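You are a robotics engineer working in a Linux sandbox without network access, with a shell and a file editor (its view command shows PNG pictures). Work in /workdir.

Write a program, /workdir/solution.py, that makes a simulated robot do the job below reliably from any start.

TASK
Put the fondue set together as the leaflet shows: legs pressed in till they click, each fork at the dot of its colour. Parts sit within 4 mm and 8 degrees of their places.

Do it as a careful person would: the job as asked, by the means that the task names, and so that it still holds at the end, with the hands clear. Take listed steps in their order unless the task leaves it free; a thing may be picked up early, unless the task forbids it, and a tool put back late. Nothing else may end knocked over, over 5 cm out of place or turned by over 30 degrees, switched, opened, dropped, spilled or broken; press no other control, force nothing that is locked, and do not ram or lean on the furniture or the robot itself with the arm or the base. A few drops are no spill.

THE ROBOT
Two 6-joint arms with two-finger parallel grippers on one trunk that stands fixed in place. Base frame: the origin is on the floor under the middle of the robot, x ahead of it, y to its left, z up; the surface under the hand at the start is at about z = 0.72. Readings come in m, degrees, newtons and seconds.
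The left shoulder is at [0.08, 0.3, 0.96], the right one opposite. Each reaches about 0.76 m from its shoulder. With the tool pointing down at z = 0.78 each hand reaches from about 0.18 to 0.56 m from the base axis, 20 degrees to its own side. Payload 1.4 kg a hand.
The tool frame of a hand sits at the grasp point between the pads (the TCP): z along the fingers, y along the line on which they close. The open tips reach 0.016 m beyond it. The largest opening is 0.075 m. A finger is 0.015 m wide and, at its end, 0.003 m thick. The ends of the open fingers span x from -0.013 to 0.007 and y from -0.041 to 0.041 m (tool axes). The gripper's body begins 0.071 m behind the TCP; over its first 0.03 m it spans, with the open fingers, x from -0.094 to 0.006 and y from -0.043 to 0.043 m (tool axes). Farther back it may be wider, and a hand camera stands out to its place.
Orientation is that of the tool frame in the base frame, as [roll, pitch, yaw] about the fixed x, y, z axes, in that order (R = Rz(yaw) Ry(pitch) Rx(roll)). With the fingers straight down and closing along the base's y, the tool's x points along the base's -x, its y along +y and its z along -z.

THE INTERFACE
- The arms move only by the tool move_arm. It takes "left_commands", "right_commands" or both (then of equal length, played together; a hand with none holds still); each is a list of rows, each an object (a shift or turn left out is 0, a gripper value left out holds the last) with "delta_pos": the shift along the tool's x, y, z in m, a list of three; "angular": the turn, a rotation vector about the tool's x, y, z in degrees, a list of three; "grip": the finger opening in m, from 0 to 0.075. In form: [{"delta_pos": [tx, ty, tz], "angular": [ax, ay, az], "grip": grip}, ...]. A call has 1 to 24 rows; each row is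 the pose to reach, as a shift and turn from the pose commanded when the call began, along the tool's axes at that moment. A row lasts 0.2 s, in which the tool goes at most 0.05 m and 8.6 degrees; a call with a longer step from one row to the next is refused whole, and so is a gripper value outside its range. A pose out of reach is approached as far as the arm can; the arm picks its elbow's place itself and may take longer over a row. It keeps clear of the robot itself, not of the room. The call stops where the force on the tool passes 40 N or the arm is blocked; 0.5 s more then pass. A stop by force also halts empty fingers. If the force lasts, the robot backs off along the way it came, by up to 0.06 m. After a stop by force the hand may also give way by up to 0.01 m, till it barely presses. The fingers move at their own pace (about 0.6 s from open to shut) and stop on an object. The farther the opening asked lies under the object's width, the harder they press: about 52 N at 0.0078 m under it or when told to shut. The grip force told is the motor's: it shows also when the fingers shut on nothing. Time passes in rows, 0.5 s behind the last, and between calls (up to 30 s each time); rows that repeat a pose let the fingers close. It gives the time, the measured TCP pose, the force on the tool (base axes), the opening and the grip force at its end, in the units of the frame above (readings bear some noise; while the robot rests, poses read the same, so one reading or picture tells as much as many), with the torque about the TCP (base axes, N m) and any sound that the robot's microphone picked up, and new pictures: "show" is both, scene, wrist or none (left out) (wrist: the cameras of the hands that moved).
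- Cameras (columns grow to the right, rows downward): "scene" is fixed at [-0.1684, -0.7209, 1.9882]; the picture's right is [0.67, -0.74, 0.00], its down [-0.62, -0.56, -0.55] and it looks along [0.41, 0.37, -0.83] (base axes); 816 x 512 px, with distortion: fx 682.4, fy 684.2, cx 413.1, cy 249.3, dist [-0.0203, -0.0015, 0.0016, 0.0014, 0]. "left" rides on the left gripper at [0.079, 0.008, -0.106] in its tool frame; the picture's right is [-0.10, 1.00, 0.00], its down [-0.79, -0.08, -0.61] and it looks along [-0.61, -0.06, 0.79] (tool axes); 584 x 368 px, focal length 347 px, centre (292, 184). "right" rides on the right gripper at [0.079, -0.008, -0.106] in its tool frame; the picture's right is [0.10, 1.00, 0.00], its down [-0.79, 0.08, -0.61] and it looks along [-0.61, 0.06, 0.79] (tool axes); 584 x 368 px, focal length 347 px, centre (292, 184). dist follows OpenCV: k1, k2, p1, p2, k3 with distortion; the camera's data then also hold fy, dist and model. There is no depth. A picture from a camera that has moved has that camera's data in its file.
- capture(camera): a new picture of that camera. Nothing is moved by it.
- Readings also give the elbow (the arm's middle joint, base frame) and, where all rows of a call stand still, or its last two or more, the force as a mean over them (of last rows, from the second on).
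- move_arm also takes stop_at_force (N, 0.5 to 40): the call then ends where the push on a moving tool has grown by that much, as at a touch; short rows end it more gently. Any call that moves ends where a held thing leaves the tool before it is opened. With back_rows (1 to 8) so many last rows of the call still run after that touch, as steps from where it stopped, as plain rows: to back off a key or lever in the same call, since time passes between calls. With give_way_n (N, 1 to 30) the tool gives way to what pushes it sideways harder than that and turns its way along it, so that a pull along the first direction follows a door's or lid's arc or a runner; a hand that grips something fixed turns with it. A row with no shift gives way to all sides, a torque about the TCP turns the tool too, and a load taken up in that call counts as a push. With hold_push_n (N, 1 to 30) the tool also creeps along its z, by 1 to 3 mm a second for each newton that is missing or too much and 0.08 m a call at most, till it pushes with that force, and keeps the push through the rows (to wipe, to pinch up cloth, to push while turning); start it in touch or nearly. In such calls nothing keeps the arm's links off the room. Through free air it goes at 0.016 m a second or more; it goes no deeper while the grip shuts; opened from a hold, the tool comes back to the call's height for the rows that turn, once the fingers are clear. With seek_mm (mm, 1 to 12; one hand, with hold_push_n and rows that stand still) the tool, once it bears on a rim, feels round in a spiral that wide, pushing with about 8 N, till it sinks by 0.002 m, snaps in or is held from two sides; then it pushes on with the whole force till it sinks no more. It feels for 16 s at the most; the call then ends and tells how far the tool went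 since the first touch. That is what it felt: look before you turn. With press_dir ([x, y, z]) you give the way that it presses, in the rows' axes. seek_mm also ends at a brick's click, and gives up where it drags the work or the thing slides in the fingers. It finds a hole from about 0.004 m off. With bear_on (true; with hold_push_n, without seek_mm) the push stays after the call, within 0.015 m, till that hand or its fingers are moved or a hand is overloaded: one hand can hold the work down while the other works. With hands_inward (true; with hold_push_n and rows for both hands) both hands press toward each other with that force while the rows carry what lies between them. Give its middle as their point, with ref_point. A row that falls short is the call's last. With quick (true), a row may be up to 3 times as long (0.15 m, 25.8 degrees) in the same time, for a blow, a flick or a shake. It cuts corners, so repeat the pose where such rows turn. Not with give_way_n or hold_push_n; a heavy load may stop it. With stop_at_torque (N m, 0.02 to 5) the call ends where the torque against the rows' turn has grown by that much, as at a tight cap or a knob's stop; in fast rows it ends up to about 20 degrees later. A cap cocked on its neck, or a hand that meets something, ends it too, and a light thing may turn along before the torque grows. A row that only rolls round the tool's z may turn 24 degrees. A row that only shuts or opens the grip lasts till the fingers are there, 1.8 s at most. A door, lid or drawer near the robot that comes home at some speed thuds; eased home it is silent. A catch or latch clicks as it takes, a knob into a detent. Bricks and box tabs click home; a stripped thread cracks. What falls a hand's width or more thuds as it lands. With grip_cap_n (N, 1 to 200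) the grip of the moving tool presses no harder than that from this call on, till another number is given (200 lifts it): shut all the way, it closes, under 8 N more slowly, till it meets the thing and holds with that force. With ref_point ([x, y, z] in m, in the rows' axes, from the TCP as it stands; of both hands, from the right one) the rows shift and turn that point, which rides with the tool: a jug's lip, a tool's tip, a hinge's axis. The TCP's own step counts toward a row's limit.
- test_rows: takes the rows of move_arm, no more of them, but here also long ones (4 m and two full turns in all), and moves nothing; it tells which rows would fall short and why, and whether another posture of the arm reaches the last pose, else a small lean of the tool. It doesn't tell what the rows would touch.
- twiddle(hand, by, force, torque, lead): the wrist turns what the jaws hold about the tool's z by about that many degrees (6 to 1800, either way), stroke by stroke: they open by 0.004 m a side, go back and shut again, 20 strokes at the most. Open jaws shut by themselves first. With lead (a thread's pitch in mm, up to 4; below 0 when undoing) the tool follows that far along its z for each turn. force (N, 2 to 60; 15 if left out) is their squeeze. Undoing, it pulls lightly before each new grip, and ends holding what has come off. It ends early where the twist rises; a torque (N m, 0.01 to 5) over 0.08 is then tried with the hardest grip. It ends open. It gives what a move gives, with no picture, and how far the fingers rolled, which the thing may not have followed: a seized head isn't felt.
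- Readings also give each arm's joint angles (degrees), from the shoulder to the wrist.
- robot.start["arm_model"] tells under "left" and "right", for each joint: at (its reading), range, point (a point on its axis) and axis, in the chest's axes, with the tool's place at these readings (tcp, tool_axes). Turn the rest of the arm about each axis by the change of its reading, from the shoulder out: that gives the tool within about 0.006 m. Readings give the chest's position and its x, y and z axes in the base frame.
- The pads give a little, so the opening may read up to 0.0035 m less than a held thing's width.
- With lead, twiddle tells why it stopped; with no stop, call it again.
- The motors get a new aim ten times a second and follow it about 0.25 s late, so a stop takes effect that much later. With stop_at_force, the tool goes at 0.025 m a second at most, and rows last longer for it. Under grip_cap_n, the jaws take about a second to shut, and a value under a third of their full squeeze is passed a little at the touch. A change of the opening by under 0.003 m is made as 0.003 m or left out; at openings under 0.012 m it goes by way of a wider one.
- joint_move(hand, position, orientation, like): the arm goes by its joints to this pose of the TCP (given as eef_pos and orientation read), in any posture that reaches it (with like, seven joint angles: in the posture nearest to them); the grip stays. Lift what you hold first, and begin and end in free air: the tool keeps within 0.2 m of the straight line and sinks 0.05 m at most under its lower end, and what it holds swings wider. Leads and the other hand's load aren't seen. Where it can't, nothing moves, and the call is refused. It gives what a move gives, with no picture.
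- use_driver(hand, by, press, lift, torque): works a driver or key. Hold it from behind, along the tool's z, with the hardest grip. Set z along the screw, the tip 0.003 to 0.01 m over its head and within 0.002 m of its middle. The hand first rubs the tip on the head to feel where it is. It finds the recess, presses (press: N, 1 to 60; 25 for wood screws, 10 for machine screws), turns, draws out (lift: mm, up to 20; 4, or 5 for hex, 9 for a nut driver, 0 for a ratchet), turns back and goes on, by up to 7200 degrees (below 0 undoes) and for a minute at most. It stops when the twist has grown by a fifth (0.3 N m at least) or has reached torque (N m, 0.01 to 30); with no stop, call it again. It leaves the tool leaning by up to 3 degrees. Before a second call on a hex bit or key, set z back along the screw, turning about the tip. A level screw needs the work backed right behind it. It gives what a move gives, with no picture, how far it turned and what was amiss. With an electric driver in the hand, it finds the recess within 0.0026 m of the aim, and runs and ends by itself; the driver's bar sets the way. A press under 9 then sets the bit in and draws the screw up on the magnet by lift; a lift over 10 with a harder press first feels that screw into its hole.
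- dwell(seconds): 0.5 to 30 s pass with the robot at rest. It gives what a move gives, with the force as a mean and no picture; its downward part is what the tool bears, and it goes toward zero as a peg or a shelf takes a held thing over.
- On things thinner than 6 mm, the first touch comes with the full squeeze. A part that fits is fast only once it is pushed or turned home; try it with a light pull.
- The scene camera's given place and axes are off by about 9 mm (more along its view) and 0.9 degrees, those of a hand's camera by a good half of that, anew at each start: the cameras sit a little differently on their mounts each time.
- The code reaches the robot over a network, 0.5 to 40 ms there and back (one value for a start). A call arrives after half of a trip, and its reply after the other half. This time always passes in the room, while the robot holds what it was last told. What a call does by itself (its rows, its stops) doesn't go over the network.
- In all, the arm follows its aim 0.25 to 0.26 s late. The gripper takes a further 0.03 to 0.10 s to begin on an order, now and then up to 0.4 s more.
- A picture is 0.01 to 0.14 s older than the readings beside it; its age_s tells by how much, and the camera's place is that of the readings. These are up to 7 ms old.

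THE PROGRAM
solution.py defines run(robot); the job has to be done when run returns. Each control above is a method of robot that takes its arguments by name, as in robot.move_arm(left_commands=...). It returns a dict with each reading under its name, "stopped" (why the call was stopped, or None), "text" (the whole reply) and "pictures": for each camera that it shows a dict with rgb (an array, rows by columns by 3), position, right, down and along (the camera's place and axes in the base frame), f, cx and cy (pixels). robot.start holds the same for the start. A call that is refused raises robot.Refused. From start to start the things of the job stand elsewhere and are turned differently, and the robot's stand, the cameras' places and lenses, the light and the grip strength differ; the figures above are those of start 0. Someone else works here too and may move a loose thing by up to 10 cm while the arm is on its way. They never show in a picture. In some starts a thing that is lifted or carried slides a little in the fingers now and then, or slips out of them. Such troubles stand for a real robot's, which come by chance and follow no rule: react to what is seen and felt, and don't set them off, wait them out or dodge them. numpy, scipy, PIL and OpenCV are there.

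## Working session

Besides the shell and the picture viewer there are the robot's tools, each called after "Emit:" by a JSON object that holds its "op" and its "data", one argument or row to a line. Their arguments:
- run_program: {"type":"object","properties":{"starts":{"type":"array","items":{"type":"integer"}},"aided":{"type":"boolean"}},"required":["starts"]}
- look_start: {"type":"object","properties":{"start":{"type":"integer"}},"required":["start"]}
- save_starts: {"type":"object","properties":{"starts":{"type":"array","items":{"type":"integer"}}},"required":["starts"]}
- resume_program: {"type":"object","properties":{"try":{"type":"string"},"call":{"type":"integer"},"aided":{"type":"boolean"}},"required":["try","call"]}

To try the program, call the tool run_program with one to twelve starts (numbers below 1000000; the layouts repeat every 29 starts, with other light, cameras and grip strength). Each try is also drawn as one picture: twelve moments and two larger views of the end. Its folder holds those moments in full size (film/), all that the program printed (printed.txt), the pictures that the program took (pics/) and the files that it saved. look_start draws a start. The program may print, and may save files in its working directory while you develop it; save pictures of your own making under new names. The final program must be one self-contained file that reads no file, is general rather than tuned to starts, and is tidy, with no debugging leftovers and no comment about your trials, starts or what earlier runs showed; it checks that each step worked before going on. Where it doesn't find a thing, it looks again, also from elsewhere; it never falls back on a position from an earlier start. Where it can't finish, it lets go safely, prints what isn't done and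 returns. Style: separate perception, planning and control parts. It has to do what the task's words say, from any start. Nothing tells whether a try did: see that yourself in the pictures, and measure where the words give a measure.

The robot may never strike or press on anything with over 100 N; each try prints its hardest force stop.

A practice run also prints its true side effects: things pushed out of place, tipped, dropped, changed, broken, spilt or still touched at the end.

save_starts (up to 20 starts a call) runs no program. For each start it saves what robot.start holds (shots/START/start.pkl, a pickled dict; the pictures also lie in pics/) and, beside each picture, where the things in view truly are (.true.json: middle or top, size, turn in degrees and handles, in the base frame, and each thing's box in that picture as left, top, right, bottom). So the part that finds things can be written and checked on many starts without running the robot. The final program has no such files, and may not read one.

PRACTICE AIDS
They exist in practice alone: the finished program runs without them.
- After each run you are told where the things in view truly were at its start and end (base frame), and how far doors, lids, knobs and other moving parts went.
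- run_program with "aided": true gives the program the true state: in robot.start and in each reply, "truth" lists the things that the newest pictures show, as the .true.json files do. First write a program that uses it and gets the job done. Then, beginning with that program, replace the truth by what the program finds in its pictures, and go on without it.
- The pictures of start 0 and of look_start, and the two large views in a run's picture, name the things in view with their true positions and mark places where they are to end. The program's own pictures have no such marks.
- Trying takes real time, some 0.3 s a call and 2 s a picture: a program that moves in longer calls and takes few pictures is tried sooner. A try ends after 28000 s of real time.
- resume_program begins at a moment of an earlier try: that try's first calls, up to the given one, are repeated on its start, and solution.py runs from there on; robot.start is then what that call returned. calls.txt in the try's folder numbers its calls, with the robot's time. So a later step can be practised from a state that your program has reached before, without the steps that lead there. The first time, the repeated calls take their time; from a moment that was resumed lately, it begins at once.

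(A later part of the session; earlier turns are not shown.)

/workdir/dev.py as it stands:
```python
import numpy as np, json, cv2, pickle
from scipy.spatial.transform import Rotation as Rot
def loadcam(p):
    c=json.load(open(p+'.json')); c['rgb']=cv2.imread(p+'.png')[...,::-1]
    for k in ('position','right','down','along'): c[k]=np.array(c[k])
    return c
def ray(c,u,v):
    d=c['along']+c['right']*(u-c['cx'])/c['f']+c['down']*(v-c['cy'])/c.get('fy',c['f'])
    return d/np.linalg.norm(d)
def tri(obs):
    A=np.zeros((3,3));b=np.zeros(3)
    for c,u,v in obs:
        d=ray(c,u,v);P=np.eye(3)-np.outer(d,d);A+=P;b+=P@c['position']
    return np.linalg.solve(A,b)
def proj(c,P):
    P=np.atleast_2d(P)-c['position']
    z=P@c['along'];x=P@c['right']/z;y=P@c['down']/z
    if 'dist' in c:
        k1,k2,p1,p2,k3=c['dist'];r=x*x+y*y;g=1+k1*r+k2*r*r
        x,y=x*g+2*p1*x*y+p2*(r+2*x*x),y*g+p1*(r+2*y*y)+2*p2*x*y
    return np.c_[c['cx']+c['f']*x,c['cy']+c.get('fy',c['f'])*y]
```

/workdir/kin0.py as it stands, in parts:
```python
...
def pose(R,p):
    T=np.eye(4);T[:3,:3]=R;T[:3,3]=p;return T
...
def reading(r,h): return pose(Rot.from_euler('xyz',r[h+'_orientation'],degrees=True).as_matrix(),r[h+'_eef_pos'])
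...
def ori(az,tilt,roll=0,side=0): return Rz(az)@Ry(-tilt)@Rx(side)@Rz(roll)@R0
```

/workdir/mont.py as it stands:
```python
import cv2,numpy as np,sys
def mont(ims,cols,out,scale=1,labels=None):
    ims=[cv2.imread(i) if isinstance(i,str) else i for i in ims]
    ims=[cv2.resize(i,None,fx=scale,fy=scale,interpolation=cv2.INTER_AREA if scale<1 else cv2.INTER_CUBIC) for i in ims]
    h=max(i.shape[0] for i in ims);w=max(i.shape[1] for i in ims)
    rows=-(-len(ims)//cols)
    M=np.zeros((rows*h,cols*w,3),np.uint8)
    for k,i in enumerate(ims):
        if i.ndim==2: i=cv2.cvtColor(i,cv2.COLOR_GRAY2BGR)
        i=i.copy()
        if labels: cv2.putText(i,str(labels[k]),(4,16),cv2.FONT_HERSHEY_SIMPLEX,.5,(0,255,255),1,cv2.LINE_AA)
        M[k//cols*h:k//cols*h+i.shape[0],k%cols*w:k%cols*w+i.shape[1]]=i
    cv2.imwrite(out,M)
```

View /workdir/v/a.png

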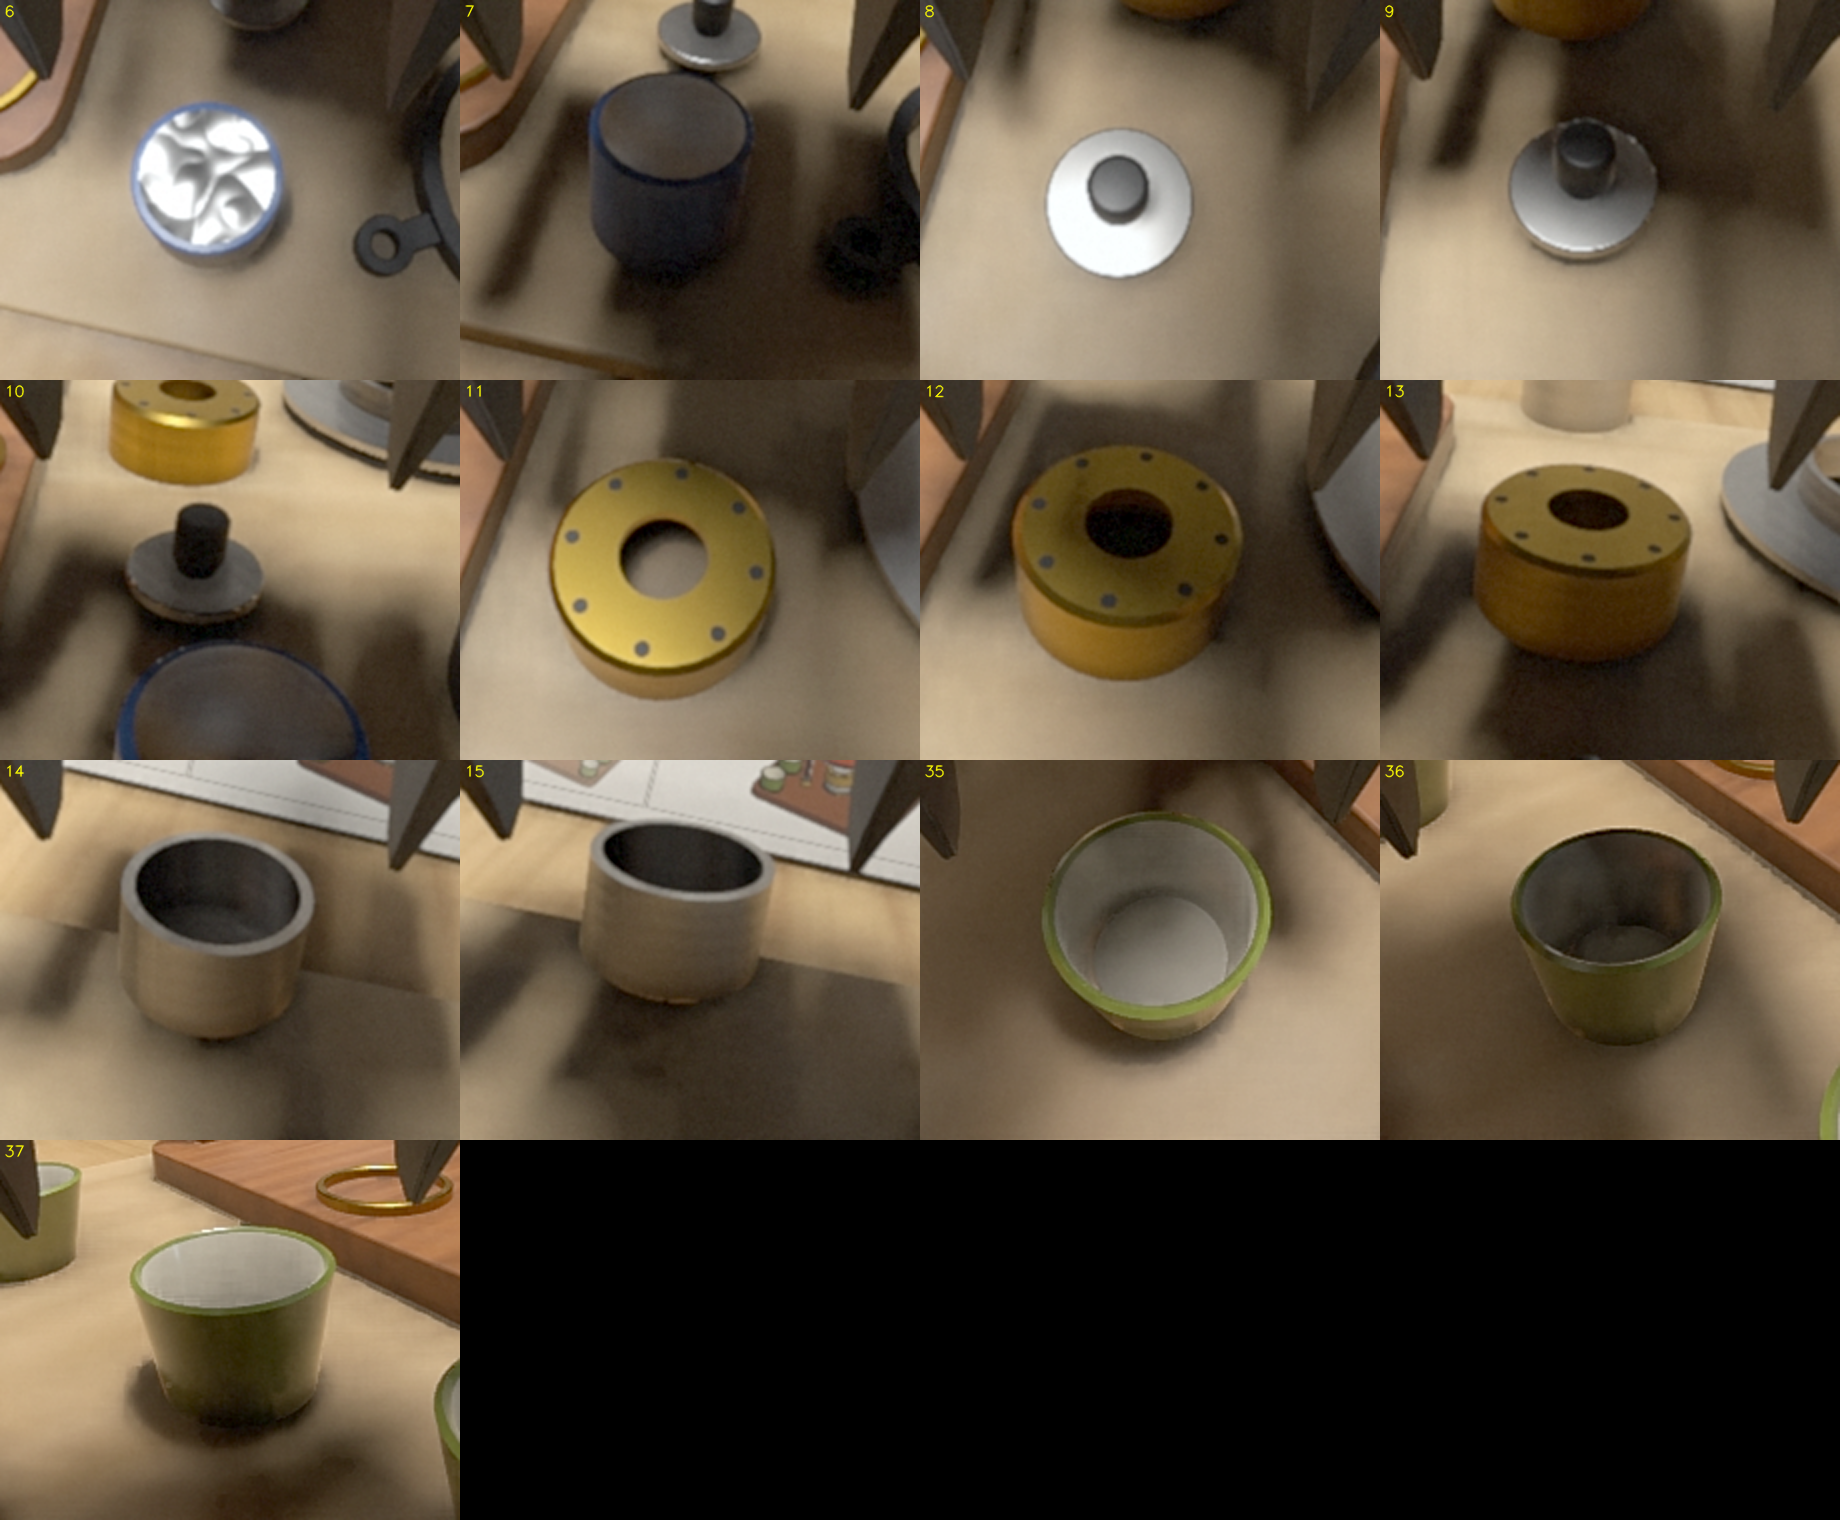

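```bash
cd /workdir; python3 -c "
from mont import *
import pickle,glob
L=pickle.load(open('runs/006_start17/log.pkl','rb'))
g=lambda x:(255*(x/255.)**.65).astype(np.uint8)
idx=[16,17,18,20,21,22,23,25,26,28,30,31]
mont([g(L[i][2]['rgb'][...,::-1][::-1,::-1]) for i in idx],3,'v/a.png',1.1,idx)
idx=[32,33,34,41,42,1,43,45,47,49,51,53]
mont([g(L[i][2]['rgb'][...,::-1][::-1,::-1]) for i in idx],3,'v/b.png',1.1,idx)
"
```

```text
(no output)
```

View /workdir/v/a.png

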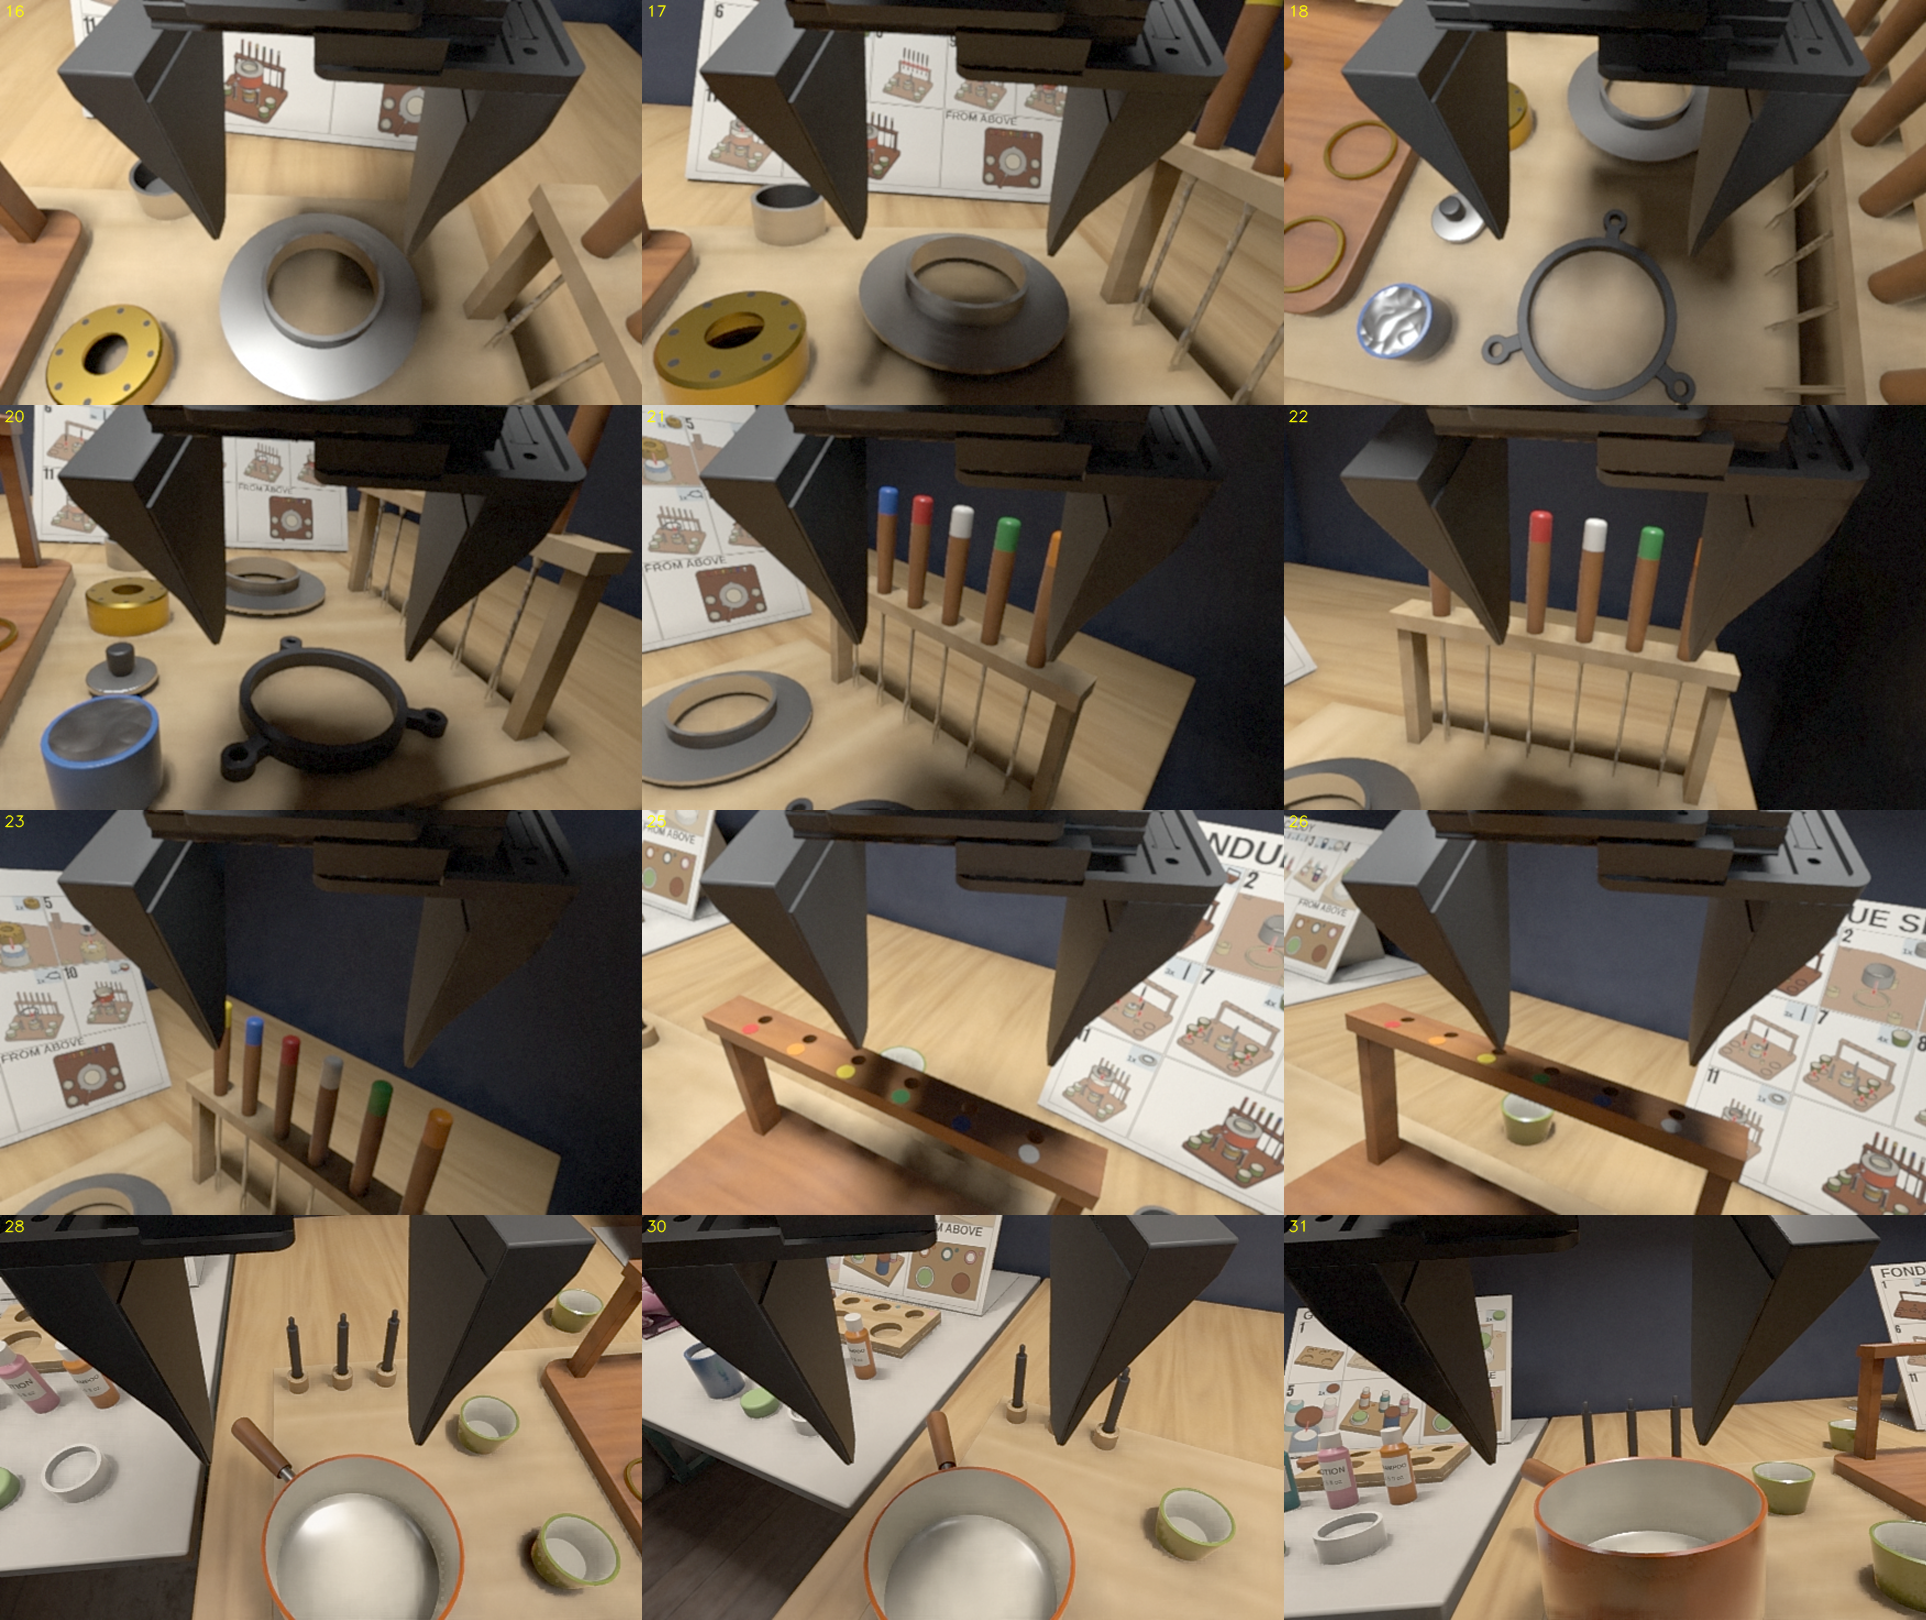

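View /workdir/v/b.png

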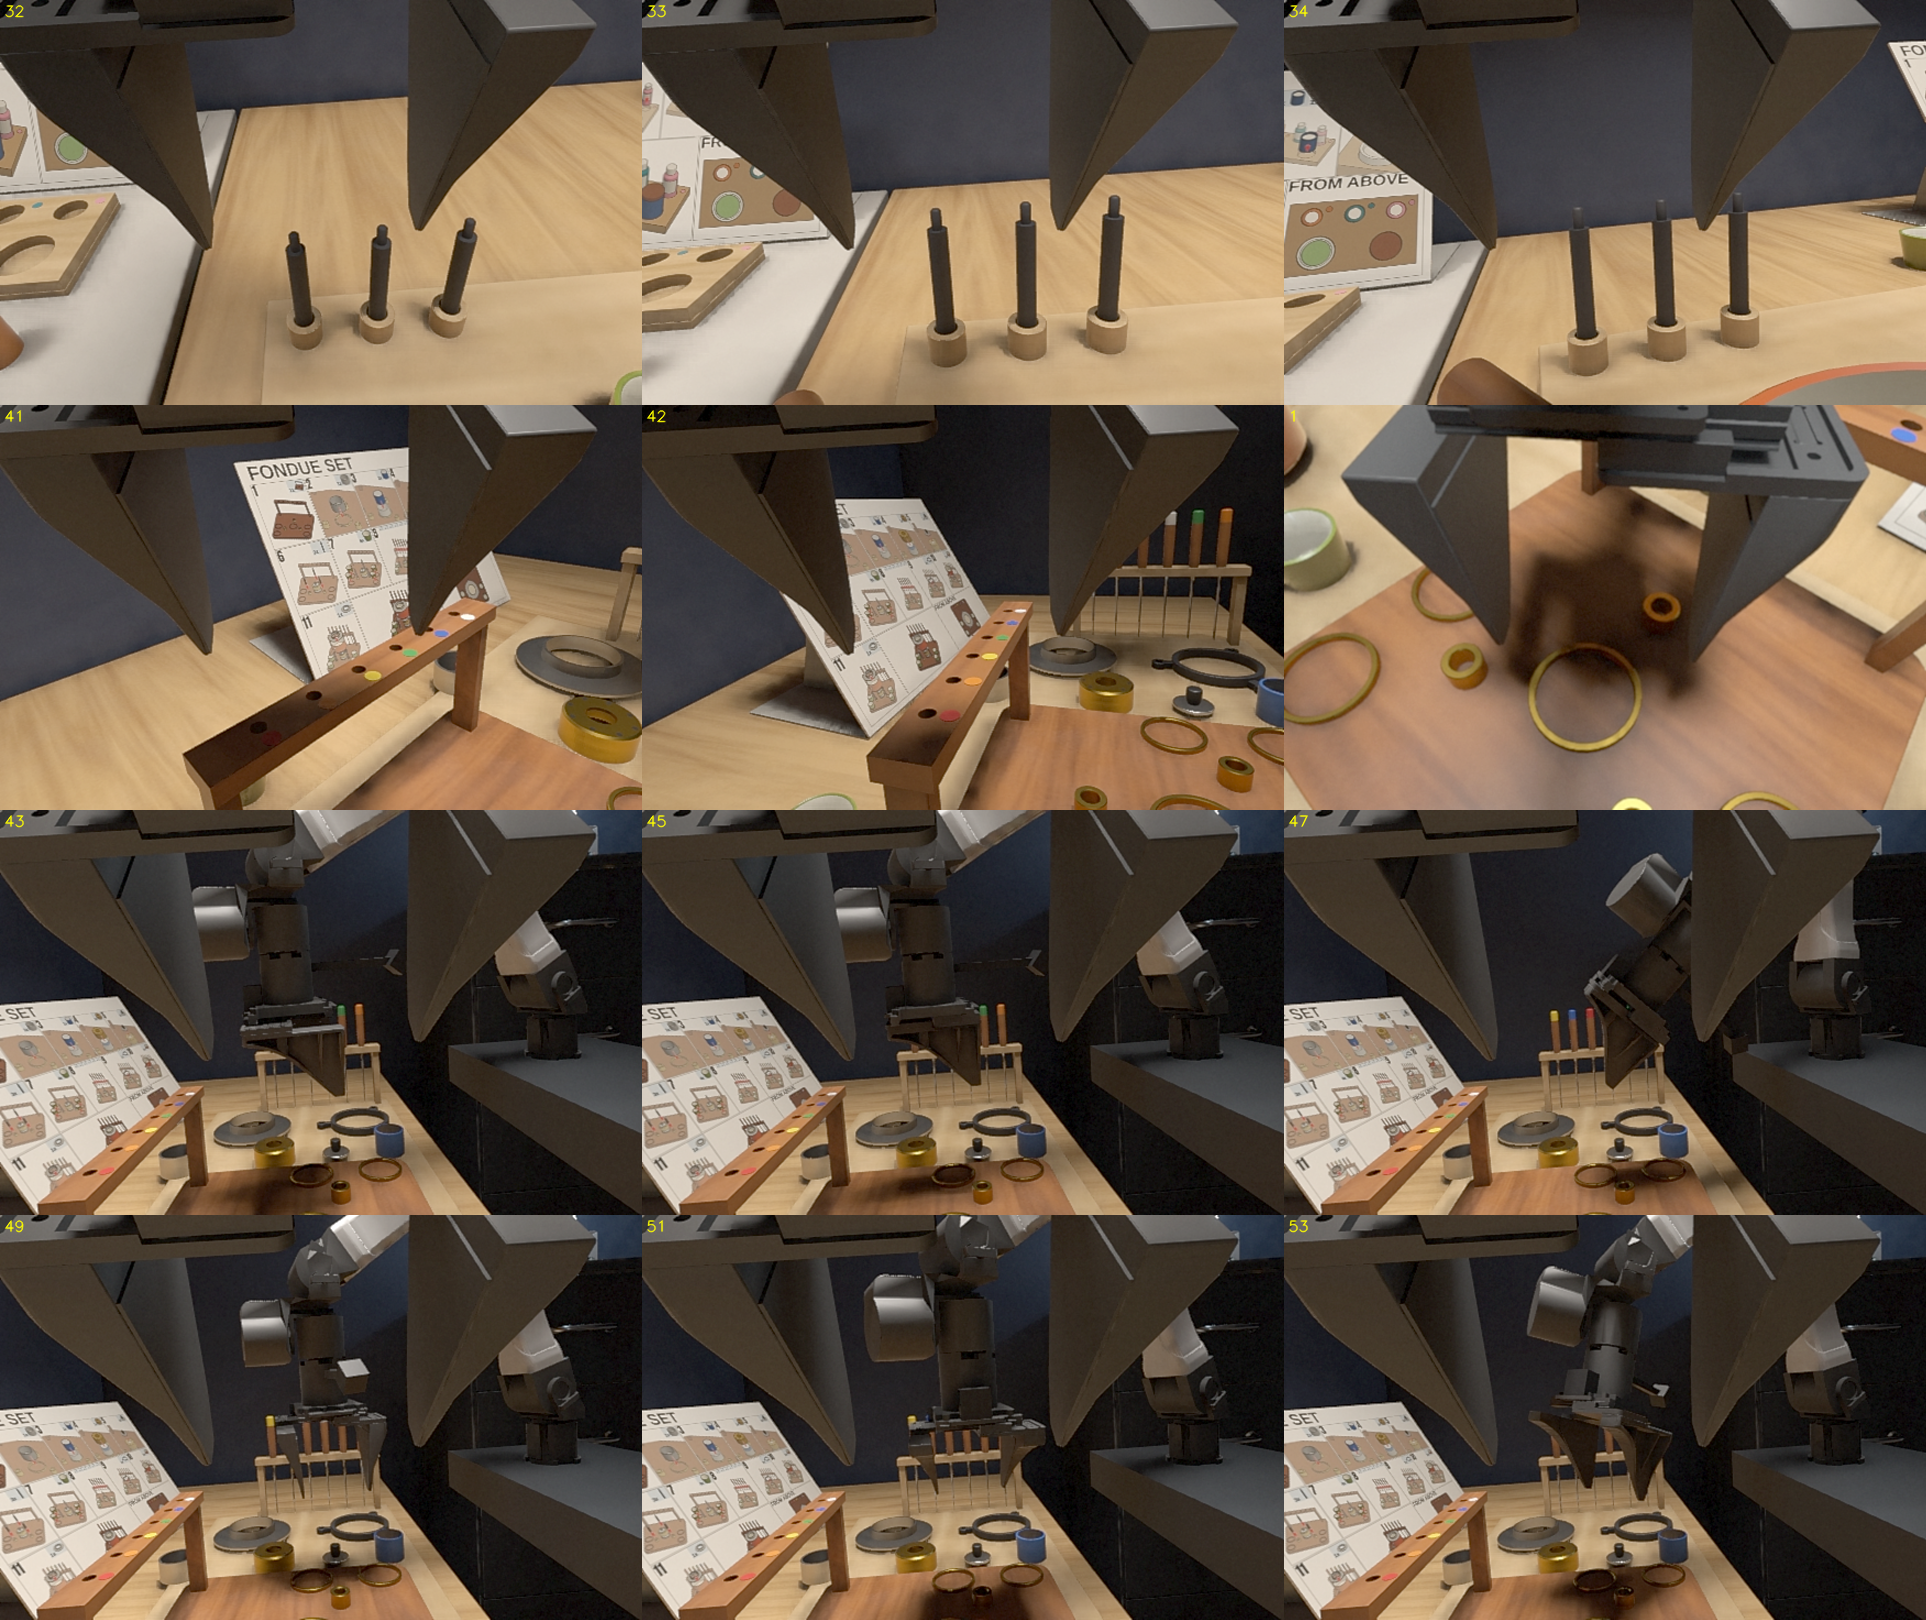

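```bash
cd /workdir
python3 -c "
from mont import *
import pickle,glob
L=pickle.load(open('runs/005_start0/log.pkl','rb'))
g=lambda x:(255*np.clip(x/255.*1.3,0,1)**.5).astype(np.uint8)
def grid(im,x0,y0,s,step=20):
    im=cv2.resize(im,None,fx=s,fy=s,interpolation=cv2.INTER_CUBIC)
    for x in range(-x0%step,im.shape[1]//s,step):
        cv2.putText(im,str(x+x0),(int((x+.5)*s)-10,10),0,.33,(0,0,255),1)
        for y in range(-y0%step,im.shape[0]//s,step): cv2.circle(im,(int((x+.5)*s),int((y+.5)*s)),1,(0,0,255),-1)
    for y in range(-y0%step,im.shape[0]//s,step): cv2.putText(im,str(y+y0),(0,int((y+.5)*s)+3),0,.33,(0,0,255),1)
    return im
mont([grid(g(L[i][2]['rgb'][130:,:,::-1]),0,130,3) for i in (36,40)],1,'v/a.png')
"
```

```text
(no output)
```

View /workdir/v/a.png

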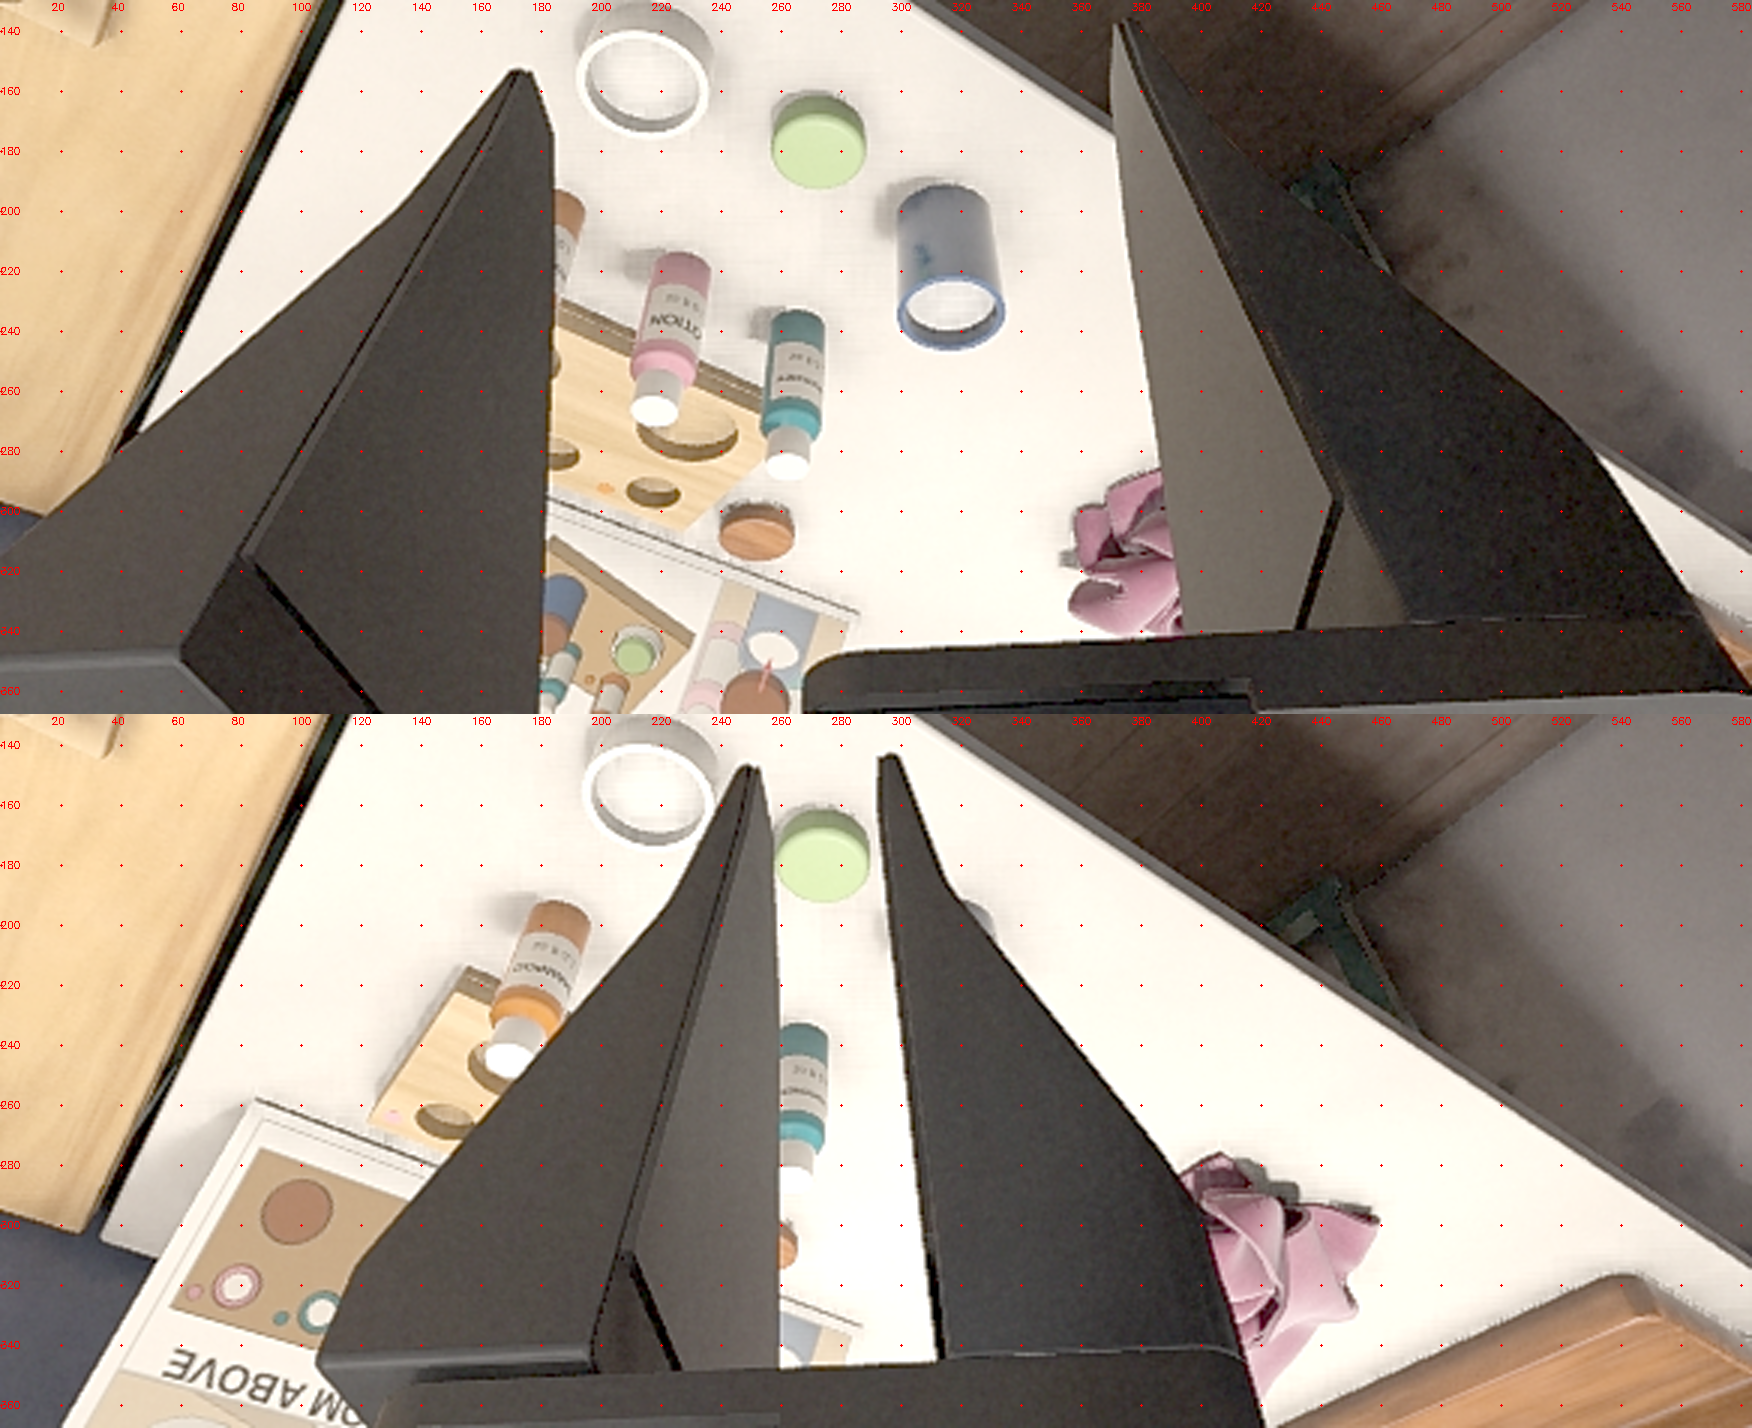

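```bash
cd /workdir; mkdir -p src; python3 - <<'E'
from dev import *; from kin0 import *
np.set_printoptions(precision=4,suppress=True,linewidth=150)
L=pickle.load(open('runs/005_start0/log.pkl','rb'))
for h in ('left','right'):
    Cs=[inv(reading(r,h))@pose(np.c_[p['right'],p['down'],p['along']],p['position']) for hh,r,p in L if hh==h]
    print(h,np.mean([c[:3,3] for c in Cs],0)*1000,Rot.from_matrix([c[:3,:3] for c in Cs]).mean().as_rotvec(degrees=True),np.std([c[:3,3] for c in Cs],0))
    if h=='left': C=pose(Rot.from_matrix([c[:3,:3] for c in Cs]).mean().as_matrix(),np.mean([c[:3,3] for c in Cs],0))
def cam(dy): return dict(position=C[:3,3]+[0,dy,0],right=C[:3,0],down=C[:3,1],along=C[:3,2],f=347,cx=291.5,cy=183.5)
for s,a,b in [(-1,(175.5,153.5),(251.5,147)),(-1,(184,173),(257,164)),(-1,(85,317),(210,311)),(-1,(131,201),(222,194)),(-1,(59,346),(196,341)),(-1,(170,154),(247,147.5)),(1,(371.5,137.5),(293,144)),(1,(377,137),(299,143.5)),(1,(405,177),(318,190)),(1,(523,272),(393,283)),(1,(562,333),(412,341))]:
    print(s,tri([(cam(-s*.0375),*a),(cam(-s*.0075),*b)])*1000)
def onplane(dy,u,v,ax,val):
    c=cam(dy);d=ray(c,u,v);return (c['position']+d*(val-c['position'][ax])/d[ax])*1000
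for uv in [(175.5,153.5),(184,173),(184,220),(182,290),(180,366),(85,317),(125,366)]: print(uv,onplane(.0375,*uv,1,0.0005))
# the robot's plate from the scene pictures
c0=loadcam('shots/0/pics/000_scene');c24=loadcam('shots/24/pics/000_scene');c26=loadcam('shots/26/pics/000_scene');c23=loadcam('shots/23/pics/000_scene')
print(tri([(c0,417,410),(c23,497,497)]),tri([(c24,541,378),(c26,469,460)]),tri([(c24,768,404),(c26,598,472)]),tri([(c0,172,342),(c24,706,289),(c26,585,322)]))
E
```

```text
left [  79.8349    8.0902 -105.9372] [-28.4694 -31.3775  91.8067] [0.0005 0.0003 0.0002]
right [  79.0522   -7.799  -105.9725] [-30.578  -27.7819  81.1179] [0.0002 0.0003 0.0001]
-1 [10.994  -6.6237  8.2663]
-1 [ 2.4278 -5.7553  7.954 ]
-1 [ 10.0334 -10.1172 -60.6869]
-1 [ 11.927  -13.349  -20.4711]
-1 [ 11.981  -11.0961 -68.6708]
-1 [11.9769 -8.0316  6.5815]
1 [10.1824 -5.6482  9.1649]
1 [ 9.6032 -3.3592 10.1301]
1 [  4.8286   2.2848 -11.7204]
1 [  8.9077  17.7927 -55.0087]
1 [  7.5955  18.6777 -68.8849]
(175.5, 153.5) [20.382   0.5    -7.3173]
(184, 173) [11.3832  0.5    -6.1675]
(184, 220) [  0.5321   0.5    -18.9028]
(182, 290) [-13.1215   0.5    -37.5997]
(180, 366) [-26.5002   0.5    -55.6841]
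(85, 317) [ 23.3901   0.5    -69.2259]
(125, 366) [  3.7198   0.5    -69.3874]
[ 0.1578 -0.4396  0.8257] [0.1772 0.4316 0.8378] [-0.0824  0.3797  0.8214] [-0.0372 -0.0134  0.8367]
```

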